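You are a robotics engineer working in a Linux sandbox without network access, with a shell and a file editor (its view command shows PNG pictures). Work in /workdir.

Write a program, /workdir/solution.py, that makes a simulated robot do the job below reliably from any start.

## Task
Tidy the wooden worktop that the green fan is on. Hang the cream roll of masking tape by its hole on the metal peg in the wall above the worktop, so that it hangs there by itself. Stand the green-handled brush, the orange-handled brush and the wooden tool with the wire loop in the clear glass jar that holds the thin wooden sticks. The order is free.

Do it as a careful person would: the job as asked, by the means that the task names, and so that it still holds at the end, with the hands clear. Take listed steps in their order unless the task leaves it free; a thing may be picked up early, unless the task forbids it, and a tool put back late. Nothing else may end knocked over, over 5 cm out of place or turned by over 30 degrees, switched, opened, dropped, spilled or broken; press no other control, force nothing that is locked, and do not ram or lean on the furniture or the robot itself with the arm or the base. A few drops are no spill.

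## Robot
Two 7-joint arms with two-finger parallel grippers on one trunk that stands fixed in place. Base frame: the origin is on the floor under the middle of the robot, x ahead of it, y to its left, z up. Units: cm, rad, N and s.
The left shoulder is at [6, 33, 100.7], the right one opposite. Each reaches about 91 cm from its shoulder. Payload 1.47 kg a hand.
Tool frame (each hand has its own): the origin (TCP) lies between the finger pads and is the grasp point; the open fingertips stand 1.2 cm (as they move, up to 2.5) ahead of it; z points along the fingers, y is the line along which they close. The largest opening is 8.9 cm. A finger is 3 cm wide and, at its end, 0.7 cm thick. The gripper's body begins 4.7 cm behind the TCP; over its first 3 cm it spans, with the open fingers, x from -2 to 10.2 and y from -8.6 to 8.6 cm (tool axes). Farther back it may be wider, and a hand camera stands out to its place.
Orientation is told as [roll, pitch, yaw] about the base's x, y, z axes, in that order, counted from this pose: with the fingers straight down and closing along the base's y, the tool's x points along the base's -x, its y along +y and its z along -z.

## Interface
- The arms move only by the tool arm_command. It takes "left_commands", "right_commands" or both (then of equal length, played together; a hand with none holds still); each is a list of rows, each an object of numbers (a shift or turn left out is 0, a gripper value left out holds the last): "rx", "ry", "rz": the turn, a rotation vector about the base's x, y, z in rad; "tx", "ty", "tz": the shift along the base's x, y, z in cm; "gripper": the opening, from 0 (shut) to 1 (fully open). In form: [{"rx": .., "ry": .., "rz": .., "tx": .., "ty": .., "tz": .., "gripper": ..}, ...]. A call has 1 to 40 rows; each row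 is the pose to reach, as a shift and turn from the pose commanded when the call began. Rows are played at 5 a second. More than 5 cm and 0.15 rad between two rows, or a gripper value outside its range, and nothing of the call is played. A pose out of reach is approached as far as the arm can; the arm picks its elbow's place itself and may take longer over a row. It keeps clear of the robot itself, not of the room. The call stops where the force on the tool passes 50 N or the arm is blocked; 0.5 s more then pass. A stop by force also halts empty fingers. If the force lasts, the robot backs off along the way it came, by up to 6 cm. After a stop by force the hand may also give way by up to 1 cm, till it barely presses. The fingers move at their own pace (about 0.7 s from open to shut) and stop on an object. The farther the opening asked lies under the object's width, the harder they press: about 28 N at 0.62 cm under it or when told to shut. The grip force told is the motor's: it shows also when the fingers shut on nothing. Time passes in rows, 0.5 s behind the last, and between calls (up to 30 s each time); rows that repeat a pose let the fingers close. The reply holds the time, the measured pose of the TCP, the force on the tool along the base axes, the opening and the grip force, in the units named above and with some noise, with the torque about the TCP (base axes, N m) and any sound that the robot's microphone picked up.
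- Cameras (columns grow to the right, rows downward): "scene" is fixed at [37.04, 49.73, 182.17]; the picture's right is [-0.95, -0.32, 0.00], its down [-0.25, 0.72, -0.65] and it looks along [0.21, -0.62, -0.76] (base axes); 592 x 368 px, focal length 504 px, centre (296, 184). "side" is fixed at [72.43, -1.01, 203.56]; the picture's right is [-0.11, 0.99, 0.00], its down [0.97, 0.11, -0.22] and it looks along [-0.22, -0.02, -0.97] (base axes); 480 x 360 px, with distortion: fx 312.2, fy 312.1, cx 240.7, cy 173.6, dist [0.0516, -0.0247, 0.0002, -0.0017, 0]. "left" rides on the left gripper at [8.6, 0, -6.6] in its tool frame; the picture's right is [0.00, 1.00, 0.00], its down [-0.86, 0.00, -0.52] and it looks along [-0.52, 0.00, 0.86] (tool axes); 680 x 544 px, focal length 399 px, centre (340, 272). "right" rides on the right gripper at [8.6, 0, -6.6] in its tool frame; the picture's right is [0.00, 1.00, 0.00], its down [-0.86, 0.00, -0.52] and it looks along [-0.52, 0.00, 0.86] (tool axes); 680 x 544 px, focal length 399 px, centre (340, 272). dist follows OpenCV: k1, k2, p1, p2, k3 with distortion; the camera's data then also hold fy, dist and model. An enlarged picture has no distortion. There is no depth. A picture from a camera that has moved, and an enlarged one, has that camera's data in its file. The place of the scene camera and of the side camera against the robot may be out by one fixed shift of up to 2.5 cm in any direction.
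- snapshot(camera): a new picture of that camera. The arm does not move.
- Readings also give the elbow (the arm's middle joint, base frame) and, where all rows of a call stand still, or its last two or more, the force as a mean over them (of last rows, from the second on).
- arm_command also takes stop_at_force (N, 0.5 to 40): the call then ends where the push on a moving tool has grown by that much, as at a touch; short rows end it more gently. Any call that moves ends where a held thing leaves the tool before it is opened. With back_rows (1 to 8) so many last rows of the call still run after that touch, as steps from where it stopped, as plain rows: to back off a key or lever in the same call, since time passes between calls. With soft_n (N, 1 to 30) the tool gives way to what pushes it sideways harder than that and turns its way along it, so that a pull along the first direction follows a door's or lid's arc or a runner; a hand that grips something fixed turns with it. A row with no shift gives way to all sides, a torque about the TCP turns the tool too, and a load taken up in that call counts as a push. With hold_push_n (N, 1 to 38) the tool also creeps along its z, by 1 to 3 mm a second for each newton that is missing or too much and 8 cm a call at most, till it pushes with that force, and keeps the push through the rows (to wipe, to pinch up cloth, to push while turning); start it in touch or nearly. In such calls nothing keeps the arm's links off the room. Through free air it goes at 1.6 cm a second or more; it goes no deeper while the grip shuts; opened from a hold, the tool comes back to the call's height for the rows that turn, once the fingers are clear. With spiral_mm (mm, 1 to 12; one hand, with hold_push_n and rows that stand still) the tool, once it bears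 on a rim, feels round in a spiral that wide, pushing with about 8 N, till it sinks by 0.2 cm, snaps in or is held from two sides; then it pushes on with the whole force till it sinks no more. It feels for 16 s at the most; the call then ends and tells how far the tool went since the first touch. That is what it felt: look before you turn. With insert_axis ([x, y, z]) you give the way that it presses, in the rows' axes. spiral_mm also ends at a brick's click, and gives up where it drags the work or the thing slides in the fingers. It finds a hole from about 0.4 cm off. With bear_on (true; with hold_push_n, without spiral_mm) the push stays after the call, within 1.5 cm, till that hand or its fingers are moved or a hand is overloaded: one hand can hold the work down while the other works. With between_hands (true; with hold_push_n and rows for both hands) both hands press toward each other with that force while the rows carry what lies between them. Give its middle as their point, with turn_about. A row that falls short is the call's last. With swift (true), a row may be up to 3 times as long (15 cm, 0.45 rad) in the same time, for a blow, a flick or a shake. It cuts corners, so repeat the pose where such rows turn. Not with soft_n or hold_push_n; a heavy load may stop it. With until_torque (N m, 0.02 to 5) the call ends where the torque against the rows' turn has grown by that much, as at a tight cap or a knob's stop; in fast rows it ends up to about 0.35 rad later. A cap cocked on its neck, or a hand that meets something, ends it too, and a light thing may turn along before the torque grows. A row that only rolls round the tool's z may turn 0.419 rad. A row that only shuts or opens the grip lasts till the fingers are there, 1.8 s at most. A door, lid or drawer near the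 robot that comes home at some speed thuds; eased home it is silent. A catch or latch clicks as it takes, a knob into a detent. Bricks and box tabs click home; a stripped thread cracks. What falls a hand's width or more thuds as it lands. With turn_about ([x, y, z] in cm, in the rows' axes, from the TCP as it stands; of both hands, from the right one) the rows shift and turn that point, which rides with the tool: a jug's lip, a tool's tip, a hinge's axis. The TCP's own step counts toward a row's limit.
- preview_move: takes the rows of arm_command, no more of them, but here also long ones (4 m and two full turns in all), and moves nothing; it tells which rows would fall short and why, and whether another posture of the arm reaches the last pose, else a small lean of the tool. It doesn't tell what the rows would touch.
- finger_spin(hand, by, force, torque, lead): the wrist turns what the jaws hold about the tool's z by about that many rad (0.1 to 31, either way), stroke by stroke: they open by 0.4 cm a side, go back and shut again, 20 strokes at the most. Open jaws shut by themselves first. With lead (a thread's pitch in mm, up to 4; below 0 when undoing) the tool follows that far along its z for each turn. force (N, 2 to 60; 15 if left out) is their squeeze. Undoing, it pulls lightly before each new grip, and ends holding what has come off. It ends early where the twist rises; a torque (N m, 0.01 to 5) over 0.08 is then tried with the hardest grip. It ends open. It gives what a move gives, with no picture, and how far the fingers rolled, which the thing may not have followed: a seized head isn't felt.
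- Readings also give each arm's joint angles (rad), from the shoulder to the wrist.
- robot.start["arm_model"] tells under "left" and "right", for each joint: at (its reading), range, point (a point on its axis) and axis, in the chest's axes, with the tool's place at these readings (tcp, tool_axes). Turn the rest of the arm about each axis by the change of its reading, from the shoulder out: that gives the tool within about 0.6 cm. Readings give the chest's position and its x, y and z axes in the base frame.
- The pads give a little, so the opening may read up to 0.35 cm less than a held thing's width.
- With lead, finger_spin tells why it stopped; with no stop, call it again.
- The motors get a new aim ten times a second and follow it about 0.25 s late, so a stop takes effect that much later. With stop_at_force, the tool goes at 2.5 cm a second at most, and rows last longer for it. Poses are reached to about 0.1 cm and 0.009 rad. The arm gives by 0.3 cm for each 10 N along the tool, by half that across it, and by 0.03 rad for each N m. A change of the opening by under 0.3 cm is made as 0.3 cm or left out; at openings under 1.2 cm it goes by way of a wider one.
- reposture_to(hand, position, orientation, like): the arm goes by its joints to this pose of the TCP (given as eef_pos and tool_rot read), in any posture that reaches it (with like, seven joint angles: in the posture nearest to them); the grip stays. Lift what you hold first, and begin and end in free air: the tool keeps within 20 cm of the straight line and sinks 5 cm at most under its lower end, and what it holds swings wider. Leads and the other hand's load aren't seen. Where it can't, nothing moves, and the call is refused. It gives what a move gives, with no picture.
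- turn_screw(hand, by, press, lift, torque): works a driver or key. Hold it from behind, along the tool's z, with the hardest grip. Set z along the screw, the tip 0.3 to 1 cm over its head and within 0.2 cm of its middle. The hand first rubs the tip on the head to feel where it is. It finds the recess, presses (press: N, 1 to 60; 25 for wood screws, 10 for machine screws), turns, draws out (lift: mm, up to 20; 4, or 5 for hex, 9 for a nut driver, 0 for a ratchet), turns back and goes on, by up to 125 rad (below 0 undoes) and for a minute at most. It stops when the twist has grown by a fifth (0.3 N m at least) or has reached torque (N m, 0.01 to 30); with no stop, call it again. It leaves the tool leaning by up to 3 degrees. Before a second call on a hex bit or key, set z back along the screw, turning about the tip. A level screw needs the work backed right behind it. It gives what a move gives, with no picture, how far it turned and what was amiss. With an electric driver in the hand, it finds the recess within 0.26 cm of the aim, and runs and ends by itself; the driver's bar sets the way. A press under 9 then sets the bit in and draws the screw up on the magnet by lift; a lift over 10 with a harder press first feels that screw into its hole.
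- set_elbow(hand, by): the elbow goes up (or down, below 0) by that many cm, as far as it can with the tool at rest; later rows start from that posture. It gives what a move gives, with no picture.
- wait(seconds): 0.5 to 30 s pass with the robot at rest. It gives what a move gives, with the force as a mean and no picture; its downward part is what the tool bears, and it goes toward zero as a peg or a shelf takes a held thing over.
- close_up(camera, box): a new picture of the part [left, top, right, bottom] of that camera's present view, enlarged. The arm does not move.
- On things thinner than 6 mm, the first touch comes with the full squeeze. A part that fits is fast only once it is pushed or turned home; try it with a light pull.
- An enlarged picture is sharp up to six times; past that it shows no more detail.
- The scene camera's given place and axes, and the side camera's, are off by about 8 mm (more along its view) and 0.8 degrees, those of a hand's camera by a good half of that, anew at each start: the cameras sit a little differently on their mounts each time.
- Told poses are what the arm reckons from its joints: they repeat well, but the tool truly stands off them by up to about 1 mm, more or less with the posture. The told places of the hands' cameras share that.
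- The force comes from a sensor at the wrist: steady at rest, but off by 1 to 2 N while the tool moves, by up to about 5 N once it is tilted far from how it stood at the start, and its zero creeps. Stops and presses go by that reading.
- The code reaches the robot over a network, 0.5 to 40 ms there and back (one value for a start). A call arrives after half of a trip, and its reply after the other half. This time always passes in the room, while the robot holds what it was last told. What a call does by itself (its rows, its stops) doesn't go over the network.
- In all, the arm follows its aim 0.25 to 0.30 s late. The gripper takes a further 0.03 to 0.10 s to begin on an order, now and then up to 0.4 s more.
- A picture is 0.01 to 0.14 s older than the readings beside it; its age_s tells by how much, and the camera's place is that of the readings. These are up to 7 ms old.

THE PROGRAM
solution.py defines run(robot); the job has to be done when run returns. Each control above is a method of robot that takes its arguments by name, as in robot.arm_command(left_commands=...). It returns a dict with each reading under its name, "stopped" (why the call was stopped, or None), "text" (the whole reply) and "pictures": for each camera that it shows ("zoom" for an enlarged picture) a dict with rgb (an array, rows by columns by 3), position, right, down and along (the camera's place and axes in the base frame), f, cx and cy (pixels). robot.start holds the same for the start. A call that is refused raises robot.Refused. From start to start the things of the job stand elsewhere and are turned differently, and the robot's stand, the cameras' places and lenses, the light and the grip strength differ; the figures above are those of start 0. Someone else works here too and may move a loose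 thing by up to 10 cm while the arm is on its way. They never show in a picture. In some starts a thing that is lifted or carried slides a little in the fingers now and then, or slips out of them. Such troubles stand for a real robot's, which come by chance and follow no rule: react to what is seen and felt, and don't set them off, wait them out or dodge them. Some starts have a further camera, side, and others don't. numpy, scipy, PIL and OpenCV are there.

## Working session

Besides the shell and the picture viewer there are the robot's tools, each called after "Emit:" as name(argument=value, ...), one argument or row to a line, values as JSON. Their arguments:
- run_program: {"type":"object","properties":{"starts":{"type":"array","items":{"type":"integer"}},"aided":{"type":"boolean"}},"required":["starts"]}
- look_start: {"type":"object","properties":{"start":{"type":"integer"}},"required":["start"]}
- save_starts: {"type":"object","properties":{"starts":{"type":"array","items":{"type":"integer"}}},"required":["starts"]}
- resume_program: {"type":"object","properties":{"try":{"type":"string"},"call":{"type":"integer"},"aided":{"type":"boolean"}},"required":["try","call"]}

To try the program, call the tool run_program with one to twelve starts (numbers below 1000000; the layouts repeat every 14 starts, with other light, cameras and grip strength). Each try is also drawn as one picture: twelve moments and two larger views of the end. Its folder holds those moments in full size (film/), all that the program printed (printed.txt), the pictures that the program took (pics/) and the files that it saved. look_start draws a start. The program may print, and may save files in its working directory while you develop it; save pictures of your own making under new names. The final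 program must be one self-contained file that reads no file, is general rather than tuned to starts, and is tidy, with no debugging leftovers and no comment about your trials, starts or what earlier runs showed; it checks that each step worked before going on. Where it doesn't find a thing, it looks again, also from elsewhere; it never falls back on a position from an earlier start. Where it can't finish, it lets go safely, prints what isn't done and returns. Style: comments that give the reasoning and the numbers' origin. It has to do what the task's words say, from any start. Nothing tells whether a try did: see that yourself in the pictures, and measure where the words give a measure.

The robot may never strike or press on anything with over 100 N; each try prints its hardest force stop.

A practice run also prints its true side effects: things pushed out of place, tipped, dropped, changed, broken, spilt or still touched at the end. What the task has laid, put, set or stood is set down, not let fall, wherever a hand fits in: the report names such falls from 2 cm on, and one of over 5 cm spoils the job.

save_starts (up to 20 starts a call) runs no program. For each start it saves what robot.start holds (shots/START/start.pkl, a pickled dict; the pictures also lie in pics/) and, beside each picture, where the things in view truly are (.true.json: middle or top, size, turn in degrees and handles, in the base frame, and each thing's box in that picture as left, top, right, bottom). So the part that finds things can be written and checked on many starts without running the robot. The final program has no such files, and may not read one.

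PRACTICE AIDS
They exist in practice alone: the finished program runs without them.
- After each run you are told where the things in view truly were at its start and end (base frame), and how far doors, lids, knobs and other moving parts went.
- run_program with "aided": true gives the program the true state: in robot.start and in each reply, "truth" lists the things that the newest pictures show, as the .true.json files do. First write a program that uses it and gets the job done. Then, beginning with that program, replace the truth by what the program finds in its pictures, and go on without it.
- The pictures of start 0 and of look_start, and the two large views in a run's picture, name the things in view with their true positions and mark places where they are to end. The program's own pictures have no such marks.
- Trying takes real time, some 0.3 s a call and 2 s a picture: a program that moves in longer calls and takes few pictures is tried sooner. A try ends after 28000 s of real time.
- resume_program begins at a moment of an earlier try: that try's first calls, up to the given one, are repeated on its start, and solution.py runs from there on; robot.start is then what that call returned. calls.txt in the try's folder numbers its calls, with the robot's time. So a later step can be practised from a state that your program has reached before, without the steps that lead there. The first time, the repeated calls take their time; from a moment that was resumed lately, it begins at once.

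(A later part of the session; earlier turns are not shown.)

```bash
cd /workdir && sed -n 420,800p solution.py
```

```text
def find_lying_tool(tool, views, top, centre, reach):
    """Foot and direction of the tool where it lies on the worktop within reach of centre, or None."""
    step, height = 0.125, top.z + max(tool.radii)
    ground = grid(centre, reach, step, height)
    flat, seen = flat_picture(views, ground)
    layers = np.dstack([tool.unlikeness(flat), seen & top.holds(ground, -0.5)])
    size, flank = len(ground), round((max(tool.radii) + 0.3) / step)
    handle, head = round(tool.handle / step), round((tool.head - tool.handle) / step)
    candidates = []
    for angle in np.radians(np.arange(0, 360, 3)):
        # In a copy turned by this angle the tool runs along the rows, so running sums score every place.
        warp = cv2.getRotationMatrix2D((size // 2, size // 2), np.degrees(angle), 1)
        warp[:, 2] += size // 5
        turned = cv2.blur(cv2.warpAffine(layers, warp, (size + size // 5 * 2,) * 2), (4, 2))
        flanks = np.minimum(np.roll(turned, flank, 0), np.roll(turned, -flank, 0))
        sums = np.cumsum(np.clip(flanks - turned, 0, 0.7) * (turned[..., 2:] > 0.99), axis=1)
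        scores = (sums[:, handle:-head, 0] - sums[:, :-handle - head, 0]
                  + sums[:, handle + head:, 1] - sums[:, handle:-head, 1])
        row, column = np.unravel_index(scores.argmax(), scores.shape)
        foot = ground[0, 0, :2] + step * (cv2.invertAffineTransform(warp) @ (column, row, 1))
        candidates.append((np.append(foot, height), heading(angle)))
    match = ToolMatch(tool, views)
    foot, direction = max(candidates, key=lambda place: match(*place))
    # The handle alone matches either way round; the finer fit of both ways tells which end has the head.
    place, score = max((fit_lying_tool(match, foot, direction),
                        fit_lying_tool(match, foot + direction * tool.handle, -direction)), key=lambda fit: fit[1])
    # A streak may pass for a handle, but has no grey head on it; only an edge of the worktop may have both.
    whole = match.shares(*place).min() > TOOL_GLIMPSED and top.holds(place[0] + tool.length / 2 * place[1], 0.7)
    return place if score > TOOL_SEEN and whole else None


def fit_lying_tool(match, foot, direction):
    """The best place near this one, and its score."""
    side = np.cross(UP, direction)

    def placed(at_foot, further, along):     # sideways at the foot and 10 cm from it, and along the tool
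        return foot + along * direction + at_foot * side, unit(10 * direction + (further - at_foot) * side)

    shifts, score = best_near(lambda shifts: match(*placed(*shifts)), np.zeros(3), (0.15, 0.15, 0.5))
    return placed(*shifts), score


def held_tool(tool, view, gripped):
    """The held tool's foot and direction in the tool frame, or None if it does not show. From where it was
    gripped it can slide and pivot between the pads. The camera lies in that plane and sees an upright bar,
    whose two ends tell both. The foot has to have bare wood behind it."""
    (position, frame), step = view.tool_pose, 0.05
    along = np.arange(-6, tool.head, step)
    axis = gripped[0] + along[:, None] * gripped[1]

    def tone(aside):
        return view.sample(view.tone, position + (axis + np.multiply.outer(aside, (0, 1, 0))) @ frame.T)

    # The ferrule begins where the hue steps from the handle's to grey; brightness says nothing between the pads.
    hue = tone(np.outer((-0.12, 0, 0.12), np.ones_like(along))).mean(0)[:, 1:]
    coloured = np.linalg.norm(hue - GREY[1:], axis=-1) - np.linalg.norm(hue - tool.tone[1:], axis=-1)
    steps = np.correlate(coloured, np.repeat((1, -1), round(0.8 / step)), "same") * step
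    end = np.argmax(np.where(np.abs(along - tool.handle + 1) < 2, steps, -np.inf))
    # From there outward, the handle runs as far as it keeps its own tone against both its flanks.
    runs = []
    for skew in np.arange(-0.04, 0.041, 0.005):
        middle = skew * (tool.pinch - along)
        inside = tone(middle + np.outer((-0.5, 0, 0.5), tool.radius(along))).mean(0)
        flanks = tone(middle + np.outer((-1, 1), tool.radius(np.maximum(along, 3)) + 0.2))
        own = np.median(inside[(along > 1) & (along < tool.handle - 2)], axis=0)
        off = [np.linalg.norm((part - own) * (0.4, 1, 1), axis=-1) / 0.15 for part in (inside, flanks)]
        gains = np.cumsum(np.tanh(np.maximum(off[1].min(0) - off[0], 0))[end::-1] - 0.35) * step
        runs.append((gains.max(), end - gains.argmax(), middle))
    gain, start, middle = max(runs, key=lambda run: run[0])
    # The foot is one handle's length from the ferrule, on the line of sight to the bar's end. Seen at
    # about 45 degrees, the edge of the blunt end shows one radius further out than its middle.
    eye = (view.eye - position) @ frame
    sight = unit(axis[start] + tool.radii[0] * gripped[1] + (0, middle[start], 0) - eye)
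    nearest = eye + sight * (sight @ (axis[end] - eye))
    beyond = tool.handle ** 2 - np.sum((axis[end] - nearest) ** 2)
    if gain < 0.1 * tool.handle or beyond < 0:
        return None
    foot = nearest + np.sqrt(beyond) * sight
    return foot, unit(axis[end] - foot)


def standing_score(tool, view, jar):
    """How well the tool shows standing in the jar in a view from the side, leaning any way."""
    match, side = ToolMatch(tool, [view]), unit(np.cross(UP, view.eye - jar))
    offsets = np.arange(-2.7, 2.8, 0.15)        # across the jar, at its floor and at its rim
    return max(match(jar + JAR_FLOOR * UP + low * side, unit((high - low) * side + (JAR_HEIGHT - JAR_FLOOR) * UP))
               for low, high in itertools.product(offsets, offsets))


# ---------------------------------------------------------------------------
# Round things: the jar, the roll of tape and the plate of the peg.
# ---------------------------------------------------------------------------

JAR_RADIUS, JAR_HEIGHT, JAR_FLOOR = 3.1, 10.5, 0.5
ROLL_OUTER, ROLL_INNER, ROLL_WIDTH = 4.87, 4.25, 1.9
PEG_RADIUS, PEG_LENGTH, PLATE_RADIUS, PLATE_THICKNESS = 0.35, 7.2, 1.8, 0.3
# The circles that show each thing, as (height along its axis, radius).
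JAR_FOOT_CIRCLES = ((JAR_FLOOR, 2.7), (0.05, JAR_RADIUS))      # from the side, the rim hardly shows
JAR_CIRCLES = JAR_FOOT_CIRCLES + ((JAR_HEIGHT, 2.8), (JAR_HEIGHT, JAR_RADIUS))
ROLL_CIRCLES = ((ROLL_WIDTH, ROLL_INNER), (ROLL_WIDTH, ROLL_OUTER))
PLATE_CIRCLES = ((PLATE_THICKNESS / 2, PLATE_RADIUS),)
# In plain view these score about 0.85, 0.45 and 0.65; other things in the room stay under 0.3.
ROLL_SEEN, JAR_SEEN, PLATE_SEEN = 0.38, 0.3, 0.4
WALL_AXES = axes((-1, 0, 0), (0, -1, 0))     # z points out of the wall, at the robot


def edge_field(tone, blur, half):
    """Strength (0 to 1; a half at that slope per pixel) and direction of the edges in a picture of tones.
    The direction is given by the doubled angle of the slope, which ignores an edge's sign."""
    smooth = cv2.GaussianBlur(tone, (0, 0), blur)
    gx, gy = (cv2.Sobel(smooth, cv2.CV_32F, *order) / 8 for order in ((1, 0), (0, 1)))
    strength = np.sum(gx ** 2 + gy ** 2, -1, keepdims=True) + half ** 2
    return np.dstack([np.sum(gx ** 2 - gy ** 2, -1), np.sum(2 * gx * gy, -1)]) / strength


def circle_scores(views, circles, centre, frame, reach, step):
    """Places for a thing's foot in the plane of frame's x and y, and for each the share of its
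    circles along which the views show an edge that runs with the circle."""
    margin = round(max(radius for _, radius in circles) / step) + 3
    offsets = grid((0, 0), margin * step, step, 0)
    distance, twice = np.linalg.norm(offsets, axis=-1), 2 * np.arctan2(offsets[..., 1], offsets[..., 0])
    plane = centre + grid((0, 0), reach + margin * step, step, 0) @ frame.T
    scores = 0
    for height, radius in circles:
        field, seen = np.zeros(plane.shape[:2] + (2,), np.float32), 0
        for view in views:
            sheet = view.sample(np.dstack([view.tone, view.clear]), plane + height * frame[:, 2])
            clear = cv2.erode(sheet[..., 3], np.ones((5, 5))) > 0.99
            field += edge_field(sheet[..., :3], 1.0, 0.03) * clear[..., None]
            seen = seen + clear
        ring = np.exp(-0.5 * ((distance - radius) / step) ** 2)
        field /= np.maximum(seen, len(views) // 2 + 1)[..., None]      # what few views show counts less
        for part, phase in enumerate((np.cos(twice), np.sin(twice))):
            scores = scores + cv2.filter2D(field[..., part], -1, ring * phase / ring.sum())
    inner = (slice(margin, -margin),) * 2
    return plane[inner], scores[inner] / len(circles)


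def find_round(views, circles, centre, frame, reach, allowed=None):
    """Best foot for a round thing within reach of centre, and its score: first coarsely, then finely."""
    places, scores = circle_scores(views, circles, centre, frame, reach, 0.15)
    if allowed:
        scores = scores * allowed(places)
    places, fine = circle_scores(views, circles, peak(scores, places), frame, 0.4, 0.05)
    return peak(fine, places), float(scores.max())


class RollMatch:
    """Scores any pose of the roll in one close view: the share of its four rims that show as edges."""

    def __init__(self, view):
        self.view, self.field = view, edge_field(view.tone, 2.5, 0.015) * view.clear[..., None]
        angles = np.linspace(0, 2 * np.pi, 72, endpoint=False)
        self.rims = np.array([radius * heading(angles) + height * UP
                              for radius in (ROLL_INNER, ROLL_OUTER) for height in (0, ROLL_WIDTH)])

    def __call__(self, foot, frame):
        points = foot + self.rims @ frame.T
        pixels = self.view.project(points)
        run = np.roll(pixels, 1, 1) - np.roll(pixels, -1, 1)
        twice = 2 * np.arctan2(run[..., 1], run[..., 0])
        field = self.view.sample(self.field, points)
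        return -float(np.mean(field[..., 0] * np.cos(twice) + field[..., 1] * np.sin(twice)))


# ---------------------------------------------------------------------------
# The right arm: its shape, its reach, and moves that keep clear of the obstacles.
# ---------------------------------------------------------------------------

SHOULDER = np.array([6.0, -33.0, 100.7])
# From the arm model: the wrist joint lies 24.7 behind the TCP and 7.6 to the side, 19.3 to 64.9 from the shoulder.
WRIST_BACK, WRIST_ASIDE, FOLDED, STRETCH = 24.7, 7.6, 19.3, 64.9
PAD_HALF_WIDTH = 1.5
AMPLE = 4.0     # more room than this makes no difference
HAND_PARTS = [
    block((-2.0, -5.1, -15), (2.9, 5.1, -4.7)), cylinder((0, 0, -8), (0, 0, -8), 3.9),      # body and flange
    block((-6.0, -1.7, -11.7), (-3.0, 1.7, -8)),                                            # cable box
    block((7.2, -1.4, -9.2), (10.2, 1.4, -5.8)), block((2.9, -1.0, -13), (8.5, 1.0, -8.5)),     # camera and stalk
]


class Trouble(Exception):
    """A step did not work; the message says what was seen or felt."""


def hand_axes(yaw, pitch=0.0, roll=0.0):
    """Tool axes with the camera on the side that yaw points to; pitch swings the fingers from down to that side."""
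    return Rotation.from_euler("ZXY", (yaw, roll, -pitch)).as_matrix() @ np.diag([1.0, -1.0, -1.0])


def hand_angles(pose):
    """Yaw, pitch and roll as above, but with yaw counted from the arm's own direction. The last joint
    ends just short of half a turn either way from there, so a move must not pass through half a turn."""
    yaw, roll, pitch = Rotation.from_matrix(pose[1] @ np.diag([1.0, -1.0, -1.0])).as_euler("ZXY")
    return np.array([wrap(yaw - bearing(pose[0] - SHOULDER)), -pitch, roll])


def between(start, goal, stride=3.0):
    """Poses along the straight way, about stride cm and 0.035 rad per cm of stride apart."""
    first, last = hand_angles(start), hand_angles(goal)
    swing = np.linalg.norm(last - first) + abs(bearing(goal[0] - SHOULDER) - bearing(start[0] - SHOULDER))
    count = int(max(np.linalg.norm(goal[0] - start[0]), swing / 0.035) / stride) + 1
    poses = []
    for share in np.arange(1, count + 1) / count:
        position, (yaw, pitch, roll) = start[0] + share * (goal[0] - start[0]), first + share * (last - first)
        poses.append((position, hand_axes(yaw + bearing(position - SHOULDER), pitch, roll)))
    return poses


def shifted(pose, shift):
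    return pose[0] + shift, pose[1]


def wrist(pose):
    behind = pose[0] - WRIST_BACK * pose[1][:, 2]
    return behind + WRIST_ASIDE * axes(pose[1][:, 2], SHOULDER - behind)[:, 0]


def stretch(pose):
    return np.linalg.norm(wrist(pose) - SHOULDER)


def drawn_in(poses, most):
    """The poses, each drawn toward the shoulder as far as it would stretch the arm by more than most."""
    return [shifted(pose, max(stretch(pose) - most, 0) * unit(SHOULDER - wrist(pose))) for pose in poses]


def reachable(pose, spare=0.8):
    """Neither folded up nor stretched out, with that much to spare, and short of the last joint's end."""
    return FOLDED + spare < stretch(pose) < STRETCH - spare and abs(hand_angles(pose)[0]) < 2.85


@functools.lru_cache
def hand_points(opening):
    """Points about 0.7 cm apart on the edges and diagonals of the hand's parts, in the tool frame."""
    points = np.concatenate([np.linspace(a, b, int(np.linalg.norm(b - a) / 0.7) + 2)
                             for part in finger_parts(opening) + HAND_PARTS
                             for a, b in part[ConvexHull(part).simplices[:, [[0, 1], [1, 2], [2, 0]]].reshape(-1, 2)]])
    return points[np.unique(np.round(points / 0.6), axis=0, return_index=True)[1]]


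def clearance(pose, opening, solids, load=()):
    """Least distance of hand, load (points in the tool frame), wrist and forearm from the solids, up to AMPLE."""
    points = pose[0] + np.vstack([hand_points(round(opening, 1)), *load]) @ pose[1].T
    # Wrist and forearm are 5.5 cm balls. Joint 6 has its motor on one side; the elbow is taken on the low side.
    joint, along = wrist(pose), pose[1][:, 2]
    balls = np.vstack([pose[0] - np.outer((19, WRIST_BACK), along), joint + 4 * unit(np.cross(joint - pose[0], along)),
                       joint + np.outer((0, 6, 12, 18, 24), unit(SHOULDER + 12 * UP - joint))])
    middle = points.mean(0, keepdims=True)
    extent = np.linalg.norm(points - middle, axis=1).max()
    return min([AMPLE, *(solid.clearance(balls) - 5.5 for solid in solids),
                *(solid.clearance(points) for solid in solids if solid.clearance(middle) < extent + AMPLE)])


def route(start, goal, opening, solids, load, level):
    """The shortest of a few ways that stay in reach and clear of the solids: straight out to this level or
    higher, across with 1.2 cm to spare, and straight in. Returns (out and across, in), or None."""
    def clear(poses, least):
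        return all(reachable(p, 0.3) and clearance(p, opening, solids, load) > least for p in poses)

    def ways_along(pose, directions):
        room, ways = clearance(pose, opening, solids, load), [(0, pose)]
        for direction in directions:
            last = pose
            for length in (4, 8, 12, 16, 20, 25, 30, 40):
                out = shifted(pose, length * unit(direction))
                if not clear(between(last, out, 1.5), min(room, 1.2) - 0.15):
                    break
                ways.append((length, last := out))
        return [(length, p) for length, p in ways if p[0][2] > level and clearance(p, opening, solids, load) > 1.2]

    def ways_out(pose):
        """Up, back along the fingers or toward the shoulder; from under an overhang, slanting to any side."""
        inward = unit((SHOULDER - pose[0]) * (1, 1, 0))
        all_round = heading(np.radians(np.arange(0, 360, 30)))
        return (ways_along(pose, (UP, -pose[1][:, 2], UP + 0.5 * inward, UP + 2 * inward))
                or ways_along(pose, [*(UP + 0.3 * all_round), *(UP + 1.5 * all_round)]))

    if not clear([goal], 0.1):
        return None
    pairs = sorted(itertools.product(ways_out(start), ways_out(goal)), key=lambda pair: pair[0][0] + pair[1][0])
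    for (_, out), (length, back_in) in pairs:
        across = drawn_in(between(out, back_in), max(STRETCH - 1.5, stretch(out), stretch(back_in)))
        if clear(across[len(across) // 2::4] + across, 1.2):     # the middle first: it fails soonest
            return between(start, out, 2.0) + across, between(back_in, goal, 2.0) if length else []
    return None


class Arm:
    """The chain of joints, from the robot's own model of it."""

    def __init__(self, start):
        self.model, self.chest = start["arm_model"]["right"], np.array(start["chest position"])

    def pose(self, joints):
        model = self.model
        position, tool = np.array(model["tcp"]), np.transpose(model["tool_axes"])
        for point, axis, angle in reversed(list(zip(model["point"], model["axis"], joints - model["at"]))):
            swing = turn(angle * unit(axis))
            position, tool = point + swing @ (position - point), swing @ tool
        return self.chest + position, tool

    def upright(self, pose):
        """Joint angles for this pose with the elbow on top (joint 3 near 0) and no wrist flip (joint 6 above 0)."""
        def misfit(joints):
            position, tool = self.pose(joints)
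            return [*(position - pose[0]), *(30 * turn_between(tool, pose[1])), 0.3 * joints[2], 0.1 * joints[4]]

        low, high = np.transpose(self.model["range"])
        low[5] = 0.25
        guess = [bearing(pose[0] - SHOULDER), 0, 0, 1.5, 0, 1.5, -hand_angles(pose)[0]]
        return least_squares(misfit, np.clip(guess, low, high), bounds=(low, high), ftol=1e-4).x


class Hand:
    """The right hand and its camera."""

    def __init__(self, robot):
        self.robot, self.reading, self.arm, self.mount = robot, robot.start, Arm(robot.start), np.zeros(6)

    @property
    def pose(self):
        tool = Rotation.from_euler("xyz", self.reading["right_tool_rot"]).as_matrix() @ FINGERS_DOWN
        return np.array(self.reading["right_eef_pos"], float), tool

    @property
    def opening(self):
        return self.reading["right_gripper_width"]

    @property
    def shut(self):
        """Shut on nothing: the thinnest thing held keeps the fingers 0.3 cm apart."""
        return self.opening < 0.15

    def rows(self, poses):
        (position, tool), turned, rows = self.pose, np.zeros(3), []
        for place, frame in poses:
            short = turn_between(tool, frame)
            # Past half a turn, the same turn is told the long way round, so that the rows run on smoothly.
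            long = short * (1 - 2 * np.pi / max(np.linalg.norm(short), 1e-9))
            turned = long if short @ turned < -1 else short
            rows.append(dict(zip(("tx", "ty", "tz", "rx", "ry", "rz"), map(float, (*place - position, *turned)))))
        return rows

    def play(self, poses, **options):
        """Pass through the poses and settle at the last. Returns why the robot stopped early, or None."""
        poses = poses + poses[-1:] * 2
        for first in range(0, len(poses), 24):      # 24 rows turn by less than half a turn
            self.reading = self.robot.arm_command(right_commands=self.rows(poses[first:first + 24]), **options)
            if self.reading["stopped"]:
                return self.reading["stopped"]
        position, tool = self.pose
        if np.linalg.norm(position - poses[-1][0]) > 0.6 or np.linalg.norm(turn_between(tool, poses[-1][1])) > 0.05:
            raise Trouble("the arm fell short of its pose")
        return None

    def follow(self, poses):
        stopped = poses and self.play(poses)
        if stopped:
            raise Trouble(stopped)

    def go(self, goal, stride=2.0):
        self.follow(between(self.pose, goal, stride))

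    def feel(self, goal, force, stride=0.15):
        """Creep toward the goal; True if something was touched on the way. force is above the sensor's 2 N drift."""
        return self.play(between(self.pose, goal, stride), stop_at_force=force) is not None

    def can_follow(self, poses):
        sparse = poses[::-1][::max(3, len(poses) // 30)][::-1]
        return not any("fall short" in key for key in self.robot.preview_move(right_commands=self.rows(sparse)))

    def straighten(self, solids, load):
        """The arm picks its own posture, and over a few turns the elbow sinks sideways or the wrist flips.
        Undo that by the joints if the hand has room for the swerve; else just raise the elbow."""
        joints, upright = np.array(self.reading["right_joint angles"]), self.arm.upright(self.pose)
        if np.abs(upright - joints).max() < 0.4:
            return
        swerve = [self.arm.pose(between_joints) for between_joints in np.linspace(joints, upright, 12)]
        with contextlib.suppress(self.robot.Refused):
```

```bash
cd /workdir && sed -n 800,1180p solution.py
```

```text
        with contextlib.suppress(self.robot.Refused):
            if all(clearance(pose, self.opening, solids, load) > 2.0 for pose in swerve):
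                self.reading = self.robot.reposture_to(
                    hand="right", position=self.reading["right_eef_pos"], orientation=self.reading["right_tool_rot"],
                    like=upright.tolist())
            else:
                self.reading = self.robot.set_elbow(hand="right", by=20)
            if self.reading["stopped"]:
                raise Trouble(self.reading["stopped"])

    def grip(self, opening):
        self.reading = self.robot.arm_command(right_commands=[{"gripper": opening / FULL_OPENING}] * 4)

    def picture(self, zoom=None, around=None):
        """The hand camera's view, or the part round a pixel (else the middle) enlarged."""
        if zoom:
            size = np.array(self.robot.start["pictures"]["right"]["rgb"].shape[1::-1])
            half = size / zoom / 2
            middle = size / 2 if around is None else np.clip(around, half, size - half)
            box = np.concatenate([middle - half, middle + half]).round().astype(int).tolist()
            picture = self.robot.close_up(camera="right", box=box)["pictures"]["zoom"]
        else:
            picture = self.robot.snapshot(camera="right")["pictures"]["right"]
        return View(picture, self.pose, self.opening, self.mount)


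# ---------------------------------------------------------------------------
# What the robot knows of the room, and how it looks round.
# ---------------------------------------------------------------------------

LEVEL = np.eye(3)
HOVER = 2.5     # the hand takes a last look from this far above a grasp
# Camera place and aim from the worktop's middle, and the camera's side of the hand in degrees. Between
# them these views see round the fan, the drawers and the jar, and keep the fingers 30 cm up.
SURVEY = [((-22, 21, 46), (0, 7, 0), 135), ((-10, 1, 50), (-8, -1, 0), 90), ((-2, 27, 42), (6, 19, 0), 0),
          ((6, -9, 48), (2, -9, 0), 0), ((-16, -23, 44), (-8, -9, 0), 17)]


class Scene:
    def __init__(self, hand):
        self.hand, self.top = hand, None
        self.jar = self.roll = self.peg = None      # the middles of their feet; the peg's on the wall
        self.lying = {}                             # tool: (foot, direction)
        self.load = []                              # points of what the hand holds, in the tool frame
        self.taken_at = None                        # the pose and the opening with which it was picked up
        self.let_into_jar = set()                   # tools that left the fingers with their foot in the jar
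        self.surveys = 0

    def solids(self, *but):
        """All obstacles except the named ones."""
        if self.top is None:
            return []
        top = self.top
        wall, side = top.high[0], top.low[1]
        found = dict(top.solids)
        shapes = {"worktop": [block((-99, -199, 0), (199, 199, top.z))],
                  "wall": [block((wall, -199, 0), (199, 199, 299))],
                  "plug": [block((wall - 4.5, -199, 0), (199, 199, top.z + 20))],
                  # The next bench is cluttered and has not been looked at: keep 25 cm above it.
                  "bench": [block((top.low[0], -199, 0), (199, side - 3, top.z + 25))]}
        if self.jar is not None:
            shapes["jar"] = [cylinder(self.jar, JAR_HEIGHT * UP, JAR_RADIUS)]
            # All that a 16 cm stick can sweep above the rim, from upright to leaning right across the jar.
            shapes["sticks"] = [np.vstack([cylinder(self.jar + height * UP, 0.01 * UP, radius)
                                           for height, radius in ((JAR_HEIGHT, JAR_RADIUS), (14.3, 4.9), (16.6, 3))])]
        if self.roll is not None:
            shapes["roll"] = [cylinder(self.roll, ROLL_WIDTH * UP, ROLL_OUTER)]
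        if self.peg is not None:    # with room for the roll that is to hang there
            shapes["peg"] = [block(self.peg + (-PEG_LENGTH, -5, -9), self.peg + (0, 5, 2))]
        for tool, (foot, direction) in self.lying.items():
            shapes[tool.name] = [cylinder(foot, tool.length * direction, 0.6)]
        found.update({name: [Solid(corners) for corners in parts] for name, parts in shapes.items()})
        return [solid for name, solids in found.items() if name not in but for solid in solids]

    def reach(self, goal):
        """Go to the goal clear of all obstacles. False, without a move, if there is no way that the arm can follow."""
        hand, solids = self.hand, self.solids()
        # Crossing 18 cm above the worktop, the forearm passes over the jar however the elbow swings meanwhile.
        way = route(hand.pose, goal, hand.opening, solids, self.load, self.top.z + 18 if self.top else 0)
        if way is None or not hand.can_follow(way[0] + way[1]):
            return False
        hand.follow(way[0])
        hand.straighten(solids, self.load)
        hand.follow(way[1])
        return True

    def travel(self, goal):
        if not self.reach(goal):
            raise Trouble("no clear way for the arm")

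    def picture(self, zoom=None, around=None):
        view = self.hand.picture(zoom, around)
        return self.top.adopt(view) if self.top else view

    def look(self, eye, target, side, zoom=None):
        """Picture of the target from eye, the camera on that side of the hand, or as near to that as the arm can."""
        inward, solids = unit((SHOULDER - eye) * (1, 1, 0)), self.solids()
        poses = (camera_pose(eye + back * inward + rise * UP, target, turn(spin * unit(target - eye)) @ side)
                 for back in range(0, 30, 2) for rise in (0, 5) for spin in (0, 0.4, -0.4))
        roomy = (pose for pose in poses
                 if reachable(pose, 2.0) and clearance(pose, self.hand.opening, solids, self.load) > 2.0)
        if not any(self.reach(pose) for pose in itertools.islice(roomy, 8)):
            raise Trouble("no clear way to a viewpoint")
        return self.picture(zoom)

    def survey_views(self, middle):
        """The survey's views. Each round stands a little elsewhere, against glare and blind spots."""
        offset = 4.0 * heading(2.4 * self.surveys) * (self.surveys > 0)
        self.surveys += 1
        return [self.look(middle + eye + offset, middle + aim + offset, heading(np.radians(side)))
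                for eye, aim, side in SURVEY]

    def find_worktop(self):
        """Find the worktop under the hand, measure the camera's mount on it, and map what stands there."""
        views, middle = [self.picture()], None
        for step in ((4, 10, 0), (6, -14, 0), (4, 12, 0), (-8, 8, 4)):
            self.hand.go(*drawn_in([shifted(self.hand.pose, np.array(step))], STRETCH - 2))
            views.append(self.picture())
            middle = rough_top(*views[-2:])
            if middle is not None:
                break
        else:
            raise Trouble("the worktop was not found")
        # From where the hand starts, the things along the wall hide the rear third: 9 cm on is the middle.
        middle = middle + (9, 0, 0)
        for _ in range(3):
            views += self.survey_views(middle)
            found = calibrate(views, middle)
            if found:
                self.hand.mount, z, marks = found
                self.top = Worktop(views, z, marks)
                return views
        raise Trouble("the views of the worktop did not agree")

    def survey(self):
        """Find the fixtures, the jar and whatever lies on the worktop anew. What is not seen is forgotten."""
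        if self.top is None:
            views = self.find_worktop()
        else:
            views = self.survey_views(self.top.middle)
            self.top.find_fixtures(views)
        top = self.top
        roll, score = find_round(views, ROLL_CIRCLES, top.middle, LEVEL, 32, top.holds)
        self.roll = roll if score > ROLL_SEEN else None
        places = {tool: find_lying_tool(tool, views, top, top.middle, 34) for tool in TOOLS}
        self.lying = {tool: place for tool, place in places.items() if place}
        # From this far the glass is faint, so the likeliest places are checked from above. The roll's
        # rings partly match the jar's circles, so its place is left out.
        ruled_out = [] if self.roll is None else [self.roll]
        for _ in range(3):
            self.jar, _ = find_round(views, JAR_CIRCLES, top.middle, LEVEL, 32, lambda places: np.all(
                [top.holds(places, 1), *(np.linalg.norm(places - spot, axis=-1) > 7 for spot in ruled_out)], axis=0))
            ruled_out.append(self.jar)
            with contextlib.suppress(Trouble):
                self.look_into_jar()
                return
        raise Trouble("the jar was not found")

    def look_at_wall(self, target, offset, zoom=None):
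        """With the camera under the hand it looks ahead while the fingers still point well down. That keeps
        the wrist bent: straightened, it tends to flip over, which costs reach."""
        return self.look(target + offset, target, -UP, zoom)

    def find_peg(self):
        """Find the peg's round plate on the wall, then its depth from two enlarged views."""
        top = self.top
        wall = np.array([top.high[0], top.middle[1], top.z + 40])
        views = []
        for aside, higher in ((15, 0), (-15, 0), (10, 15), (10, -12)):
            views.append(self.look_at_wall(wall + (0, aside, higher), (-42, 17 - aside, 2 - higher)))
            peg, score = find_round(views, PLATE_CIRCLES, wall, WALL_AXES, 38)
            if len(views) > 1 and score > PLATE_SEEN:
                break
        else:
            raise Trouble("the peg was not found")
        views = [self.look_at_wall(peg, offset, zoom=4) for offset in ((-30, -3, -7), (-30, -3, 11))]
        fits = [find_round([view], PLATE_CIRCLES, peg, WALL_AXES, 2) for view in views]
        inset = np.array([PLATE_THICKNESS / 2, 0, 0])       # from the plate's middle to the wall
        lines = [(view.eye, unit(foot - inset - view.eye)) for view, (foot, _) in zip(views, fits)]
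        middle, miss = meet(*lines[0], *lines[1])
        if min(score for _, score in fits) < PLATE_SEEN or miss > 0.5:
            raise Trouble("the close views of the peg's plate did not agree")
        self.peg = middle + inset

    def sees_jar(self):
        """Whether the jar's foot shows, from where the hand is, at the place where it was last seen."""
        jar, score = find_round([self.picture()], JAR_FOOT_CIRCLES, self.jar, LEVEL, 1.5)
        return score > JAR_SEEN - 0.05 and np.linalg.norm(jar - self.jar) < 0.9

    def rest(self):
        """Go to free air over the worktop, where there is room to undo even a flip of the wrist."""
        position = self.top.middle + (-10, 0, 40)
        self.travel((position, hand_axes(bearing(position - SHOULDER), 0.4)))

    def look_into_jar(self):
        """Find the jar exactly, from straight above. The camera is aimed 8 cm beside it, so that the fingers
        and what they hold do not hide it. Returns an enlarged view into the jar."""
        for _ in range(3):
            below = self.jar
            view = self.look(below + 36 * UP, below + (8, 0, 0), heading(np.pi / 2))
            jar, score = find_round([view], JAR_CIRCLES, below, LEVEL, 14, self.top.holds)
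            if score < JAR_SEEN:
                break
            self.jar = jar
            if np.linalg.norm(jar - below) < 0.7:
                return self.picture(3, view.project(jar))
        raise Trouble("the jar did not show from above")

    def shut_on(self, least, most, load):
        """Grip a thing of this width and lift it a little. False, with the fingers open again, if it is not there."""
        hand = self.hand
        self.taken_at = hand.pose, hand.opening
        hand.grip(0)
        if not least < hand.opening < most:
            hand.grip(self.taken_at[1])
            return False
        self.load = load
        hand.go(shifted(hand.pose, HOVER * UP), 1.0)
        return True

    def let_go(self, opening):
        self.hand.grip(opening)
        self.load = []

    def set_down(self, pose, opening):
        """From just above this pose, lower the load till it bears on the worktop, and let go."""
        if not self.hand.feel(shifted(pose, -0.8 * UP), 3.0):
            raise Trouble("the worktop was not felt under the load")
        self.let_go(opening)
        self.hand.go(shifted(self.hand.pose, HOVER * UP), 1.0)

    def put_back(self):
        """Set the load down as it was picked up: at the same place, or else at the nearest free one."""
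        (pose, opening), solids = self.taken_at, self.solids("worktop")
        for shift in sorted(grid((0, 0), 20, 4, 0).reshape(-1, 3), key=np.linalg.norm):
            place = shifted(pose, shift)
            free = (self.top.holds(place[0] + self.load[0] @ place[1].T, 0.5).all()
                    and clearance(place, opening, solids, self.load) > 0.1)
            # A load that has slid or pivoted in the fingers needs more room under the hand.
            if free and any(self.reach(shifted(place, rise * UP)) for rise in (HOVER, 7, 13)):
                return self.set_down(place, opening)
        raise Trouble("there is no place to put the load back")


# ---------------------------------------------------------------------------
# Hanging the roll: it is taken by its wall, one finger inside, so it stays round and its hole stays free.
# ---------------------------------------------------------------------------

ROLL_OPENING = 3.2      # 1.2 cm to spare on either side of the roll's wall
ROLL_MIDWALL = (ROLL_OUTER + ROLL_INNER) / 2
THREAD_BELOW = 1.0      # the roll's middle passes this far under the peg: 1.7 cm clear of its upturned tip


def roll_grasps(scene):
    """Fingers-down poses astride the roll's wall, roomiest first. The roll is to the hand's left, so that
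    at the peg the hand is on the shoulder's side of it; the fingertips stay 0.25 cm above the wood."""
    solids, grasps = scene.solids("worktop", "roll"), []
    for yaw in np.radians(np.arange(-150, 151, 15)):
        for pitch in np.radians((0, 15, -15)):
            tool = hand_axes(yaw, pitch)
            tip = scene.roll + ROLL_MIDWALL * tool[:, 1] + (0.25 + PAD_HALF_WIDTH * abs(np.sin(pitch))) * UP
            pose = tip - fingertip(ROLL_OPENING) * tool[:, 2], tool
            poses = [shifted(pose, rise * UP) for rise in (0, 2, 4)]
            if all(map(reachable, poses)):
                room = min(clearance(p, ROLL_OPENING, solids) for p in poses)
                if room > 0.3:
                    grasps.append((min(room, 2.5) - 0.2 * abs(yaw) - 5 * abs(pitch), pose))
    return [pose for _, pose in sorted(grasps, key=lambda grasp: -grasp[0])]


def roll_in_place(scene):
    """Look at the roll from where the hand is. False if it has moved, with its new place noted."""
    roll, score = find_round([scene.picture()], ROLL_CIRCLES, scene.roll, LEVEL, 13, scene.top.holds)
    if score < ROLL_SEEN:
        raise Trouble("the roll is no longer where it was seen")
    moved, scene.roll = np.linalg.norm(roll - scene.roll), roll
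    return moved < 0.7


def take_roll(scene):
    """Grip the roll and lift it a little."""
    hand = scene.hand
    hand.grip(ROLL_OPENING)
    for _ in range(5):
        grasp = next((grasp for grasp in roll_grasps(scene)[:8] if scene.reach(shifted(grasp, 4 * UP))), None)
        if grasp is None:
            raise Trouble("the hand cannot get at the roll")
        if not roll_in_place(scene):
            continue
        if hand.feel(grasp, 3.0, 0.3):
            hand.go(shifted(hand.pose, 0.2 * UP))
        position, tool = hand.pose
        # A touch in the last 0.8 cm was the wood; a higher one was the top of the roll.
        if position[2] < grasp[0][2] + 1.0:
            # The flat pads bridge the curved 0.65 cm wall, so they stop at about 0.85.
            if scene.shut_on(0.4, 1.4, roll_points(((scene.roll - position) @ tool, tool.T))):
                scene.roll = None
                return
        hand.go(shifted(hand.pose, 4 * UP))
    raise Trouble("the fingers did not get hold of the roll's wall")


def roll_in_hand(scene):
    """The held roll's foot and axes in the tool frame, as the camera shows them. Between the pads it can
    slide along the fingers and tip about the line on which they close; the grip also squashes it a little."""
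    match, (position, tool) = RollMatch(scene.picture()), scene.hand.pose

    def placed(x, z, tip, squash=1.0):       # x and z of its middle
        frame = np.diag([1, squash, 1]) @ turn((0, tip, 0)) @ np.diag([1.0, -1.0, -1.0])
        return np.array([x, -ROLL_MIDWALL * squash, z]) - frame[:, 2] * ROLL_WIDTH / 2, frame

    def score(values):
        foot, frame = placed(*values)
        return match(position + tool @ foot, tool @ frame)

    tried = itertools.product(np.arange(-0.8, 0.9, 0.2), np.arange(1.0, 3.6, 0.2), np.arange(-0.6, 0.61, 0.06),
                              (0.88, 0.92, 0.96, 1))
    values, best = max((best_near(score, start, (0.1, 0.1, 0.03, 0.02)) for start in sorted(tried, key=score)[-4:]),
                       key=lambda fit: fit[1])
    if best < 0.25:
        raise Trouble("the roll is not seen in the hand")
    held = placed(*values[:3])
    scene.load = roll_points(held)
    return held


def roll_points(held):
    return [held[0] + cylinder((0, 0, 0), ROLL_WIDTH * UP, ROLL_OUTER) @ held[1].T]


def threading_pose(peg, held):
    """Hand pose that has the peg through the held roll. The peg is near the end of the arm's reach, so the
    roll stays further off the wall, and the hand turns toward the shoulder, as far as that demands."""
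    foot, frame = held
    for spare, yaw, gap in itertools.product((1.2, 0.5), np.radians((0, 5, 10)), (1.8, 2.3, 2.8)):
        tool = hand_axes(yaw, np.pi / 2 - np.arctan2(frame[0, 2], -frame[2, 2]))
        nearest = np.max((roll_points(held)[0] - foot) @ tool.T, axis=0)[0]
        pose = peg - (gap + nearest, 0, THREAD_BELOW) - tool @ foot, tool
        if reachable(pose, spare):
            return pose
    raise Trouble("the peg is out of reach")


def hang_roll(scene):
    hand = scene.hand
    take_roll(scene)
    held = roll_in_hand(scene)
    back = np.array([-PEG_LENGTH - 1.5, 0, 0])
    scene.travel(shifted(threading_pose(scene.peg, held), back))
    held = roll_in_hand(scene)
    pose = threading_pose(scene.peg, held)
    hand.go(shifted(pose, back))
    if hand.feel(pose, 3.0, 0.4):
        hand.go(shifted(pose, back))
        raise Trouble("the roll met something on its way over the peg")
    # Lowered by its inner radius, the roll has to meet the peg; 1.5 cm more allows for all errors.
    touched = hand.feel(shifted(pose, -(ROLL_INNER - PEG_RADIUS - THREAD_BELOW + 1.5) * UP), 2.5)
    if not touched:
        hand.go(pose)
        hand.go(shifted(pose, back))
        raise Trouble("the roll did not come to rest on the peg")
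    scene.let_go(ROLL_OPENING)
    hand.go(shifted(hand.pose, -3 * hand.pose[1][:, 2]), 0.7)
    hand.go(shifted(hand.pose, back))
    scene.rest()


def roll_hangs(scene):
    """Whether the roll shows just under the peg, with the peg through its hole."""
    centre = scene.peg - (ROLL_INNER - PEG_RADIUS) * UP
    for offset in ((-32, -4, 2), (-30, 0, 10)):
        view = scene.look_at_wall(centre, offset, zoom=2)
        match = RollMatch(view)

        def score(values):      # its shift from there, and its swing about the upright
            return match(centre + values[:3], turn(values[3] * UP) @ WALL_AXES)

        tried = itertools.product(np.arange(-5, 0.1, 0.5), np.arange(-0.8, 0.9, 0.2), np.arange(-0.6, 0.7, 0.2),
                                  (-0.3, 0, 0.3))
        values, best = best_near(score, max(np.array(list(tried)), key=score), (0.3, 0.1, 0.1, 0.1))
        if best > 0.3:
```

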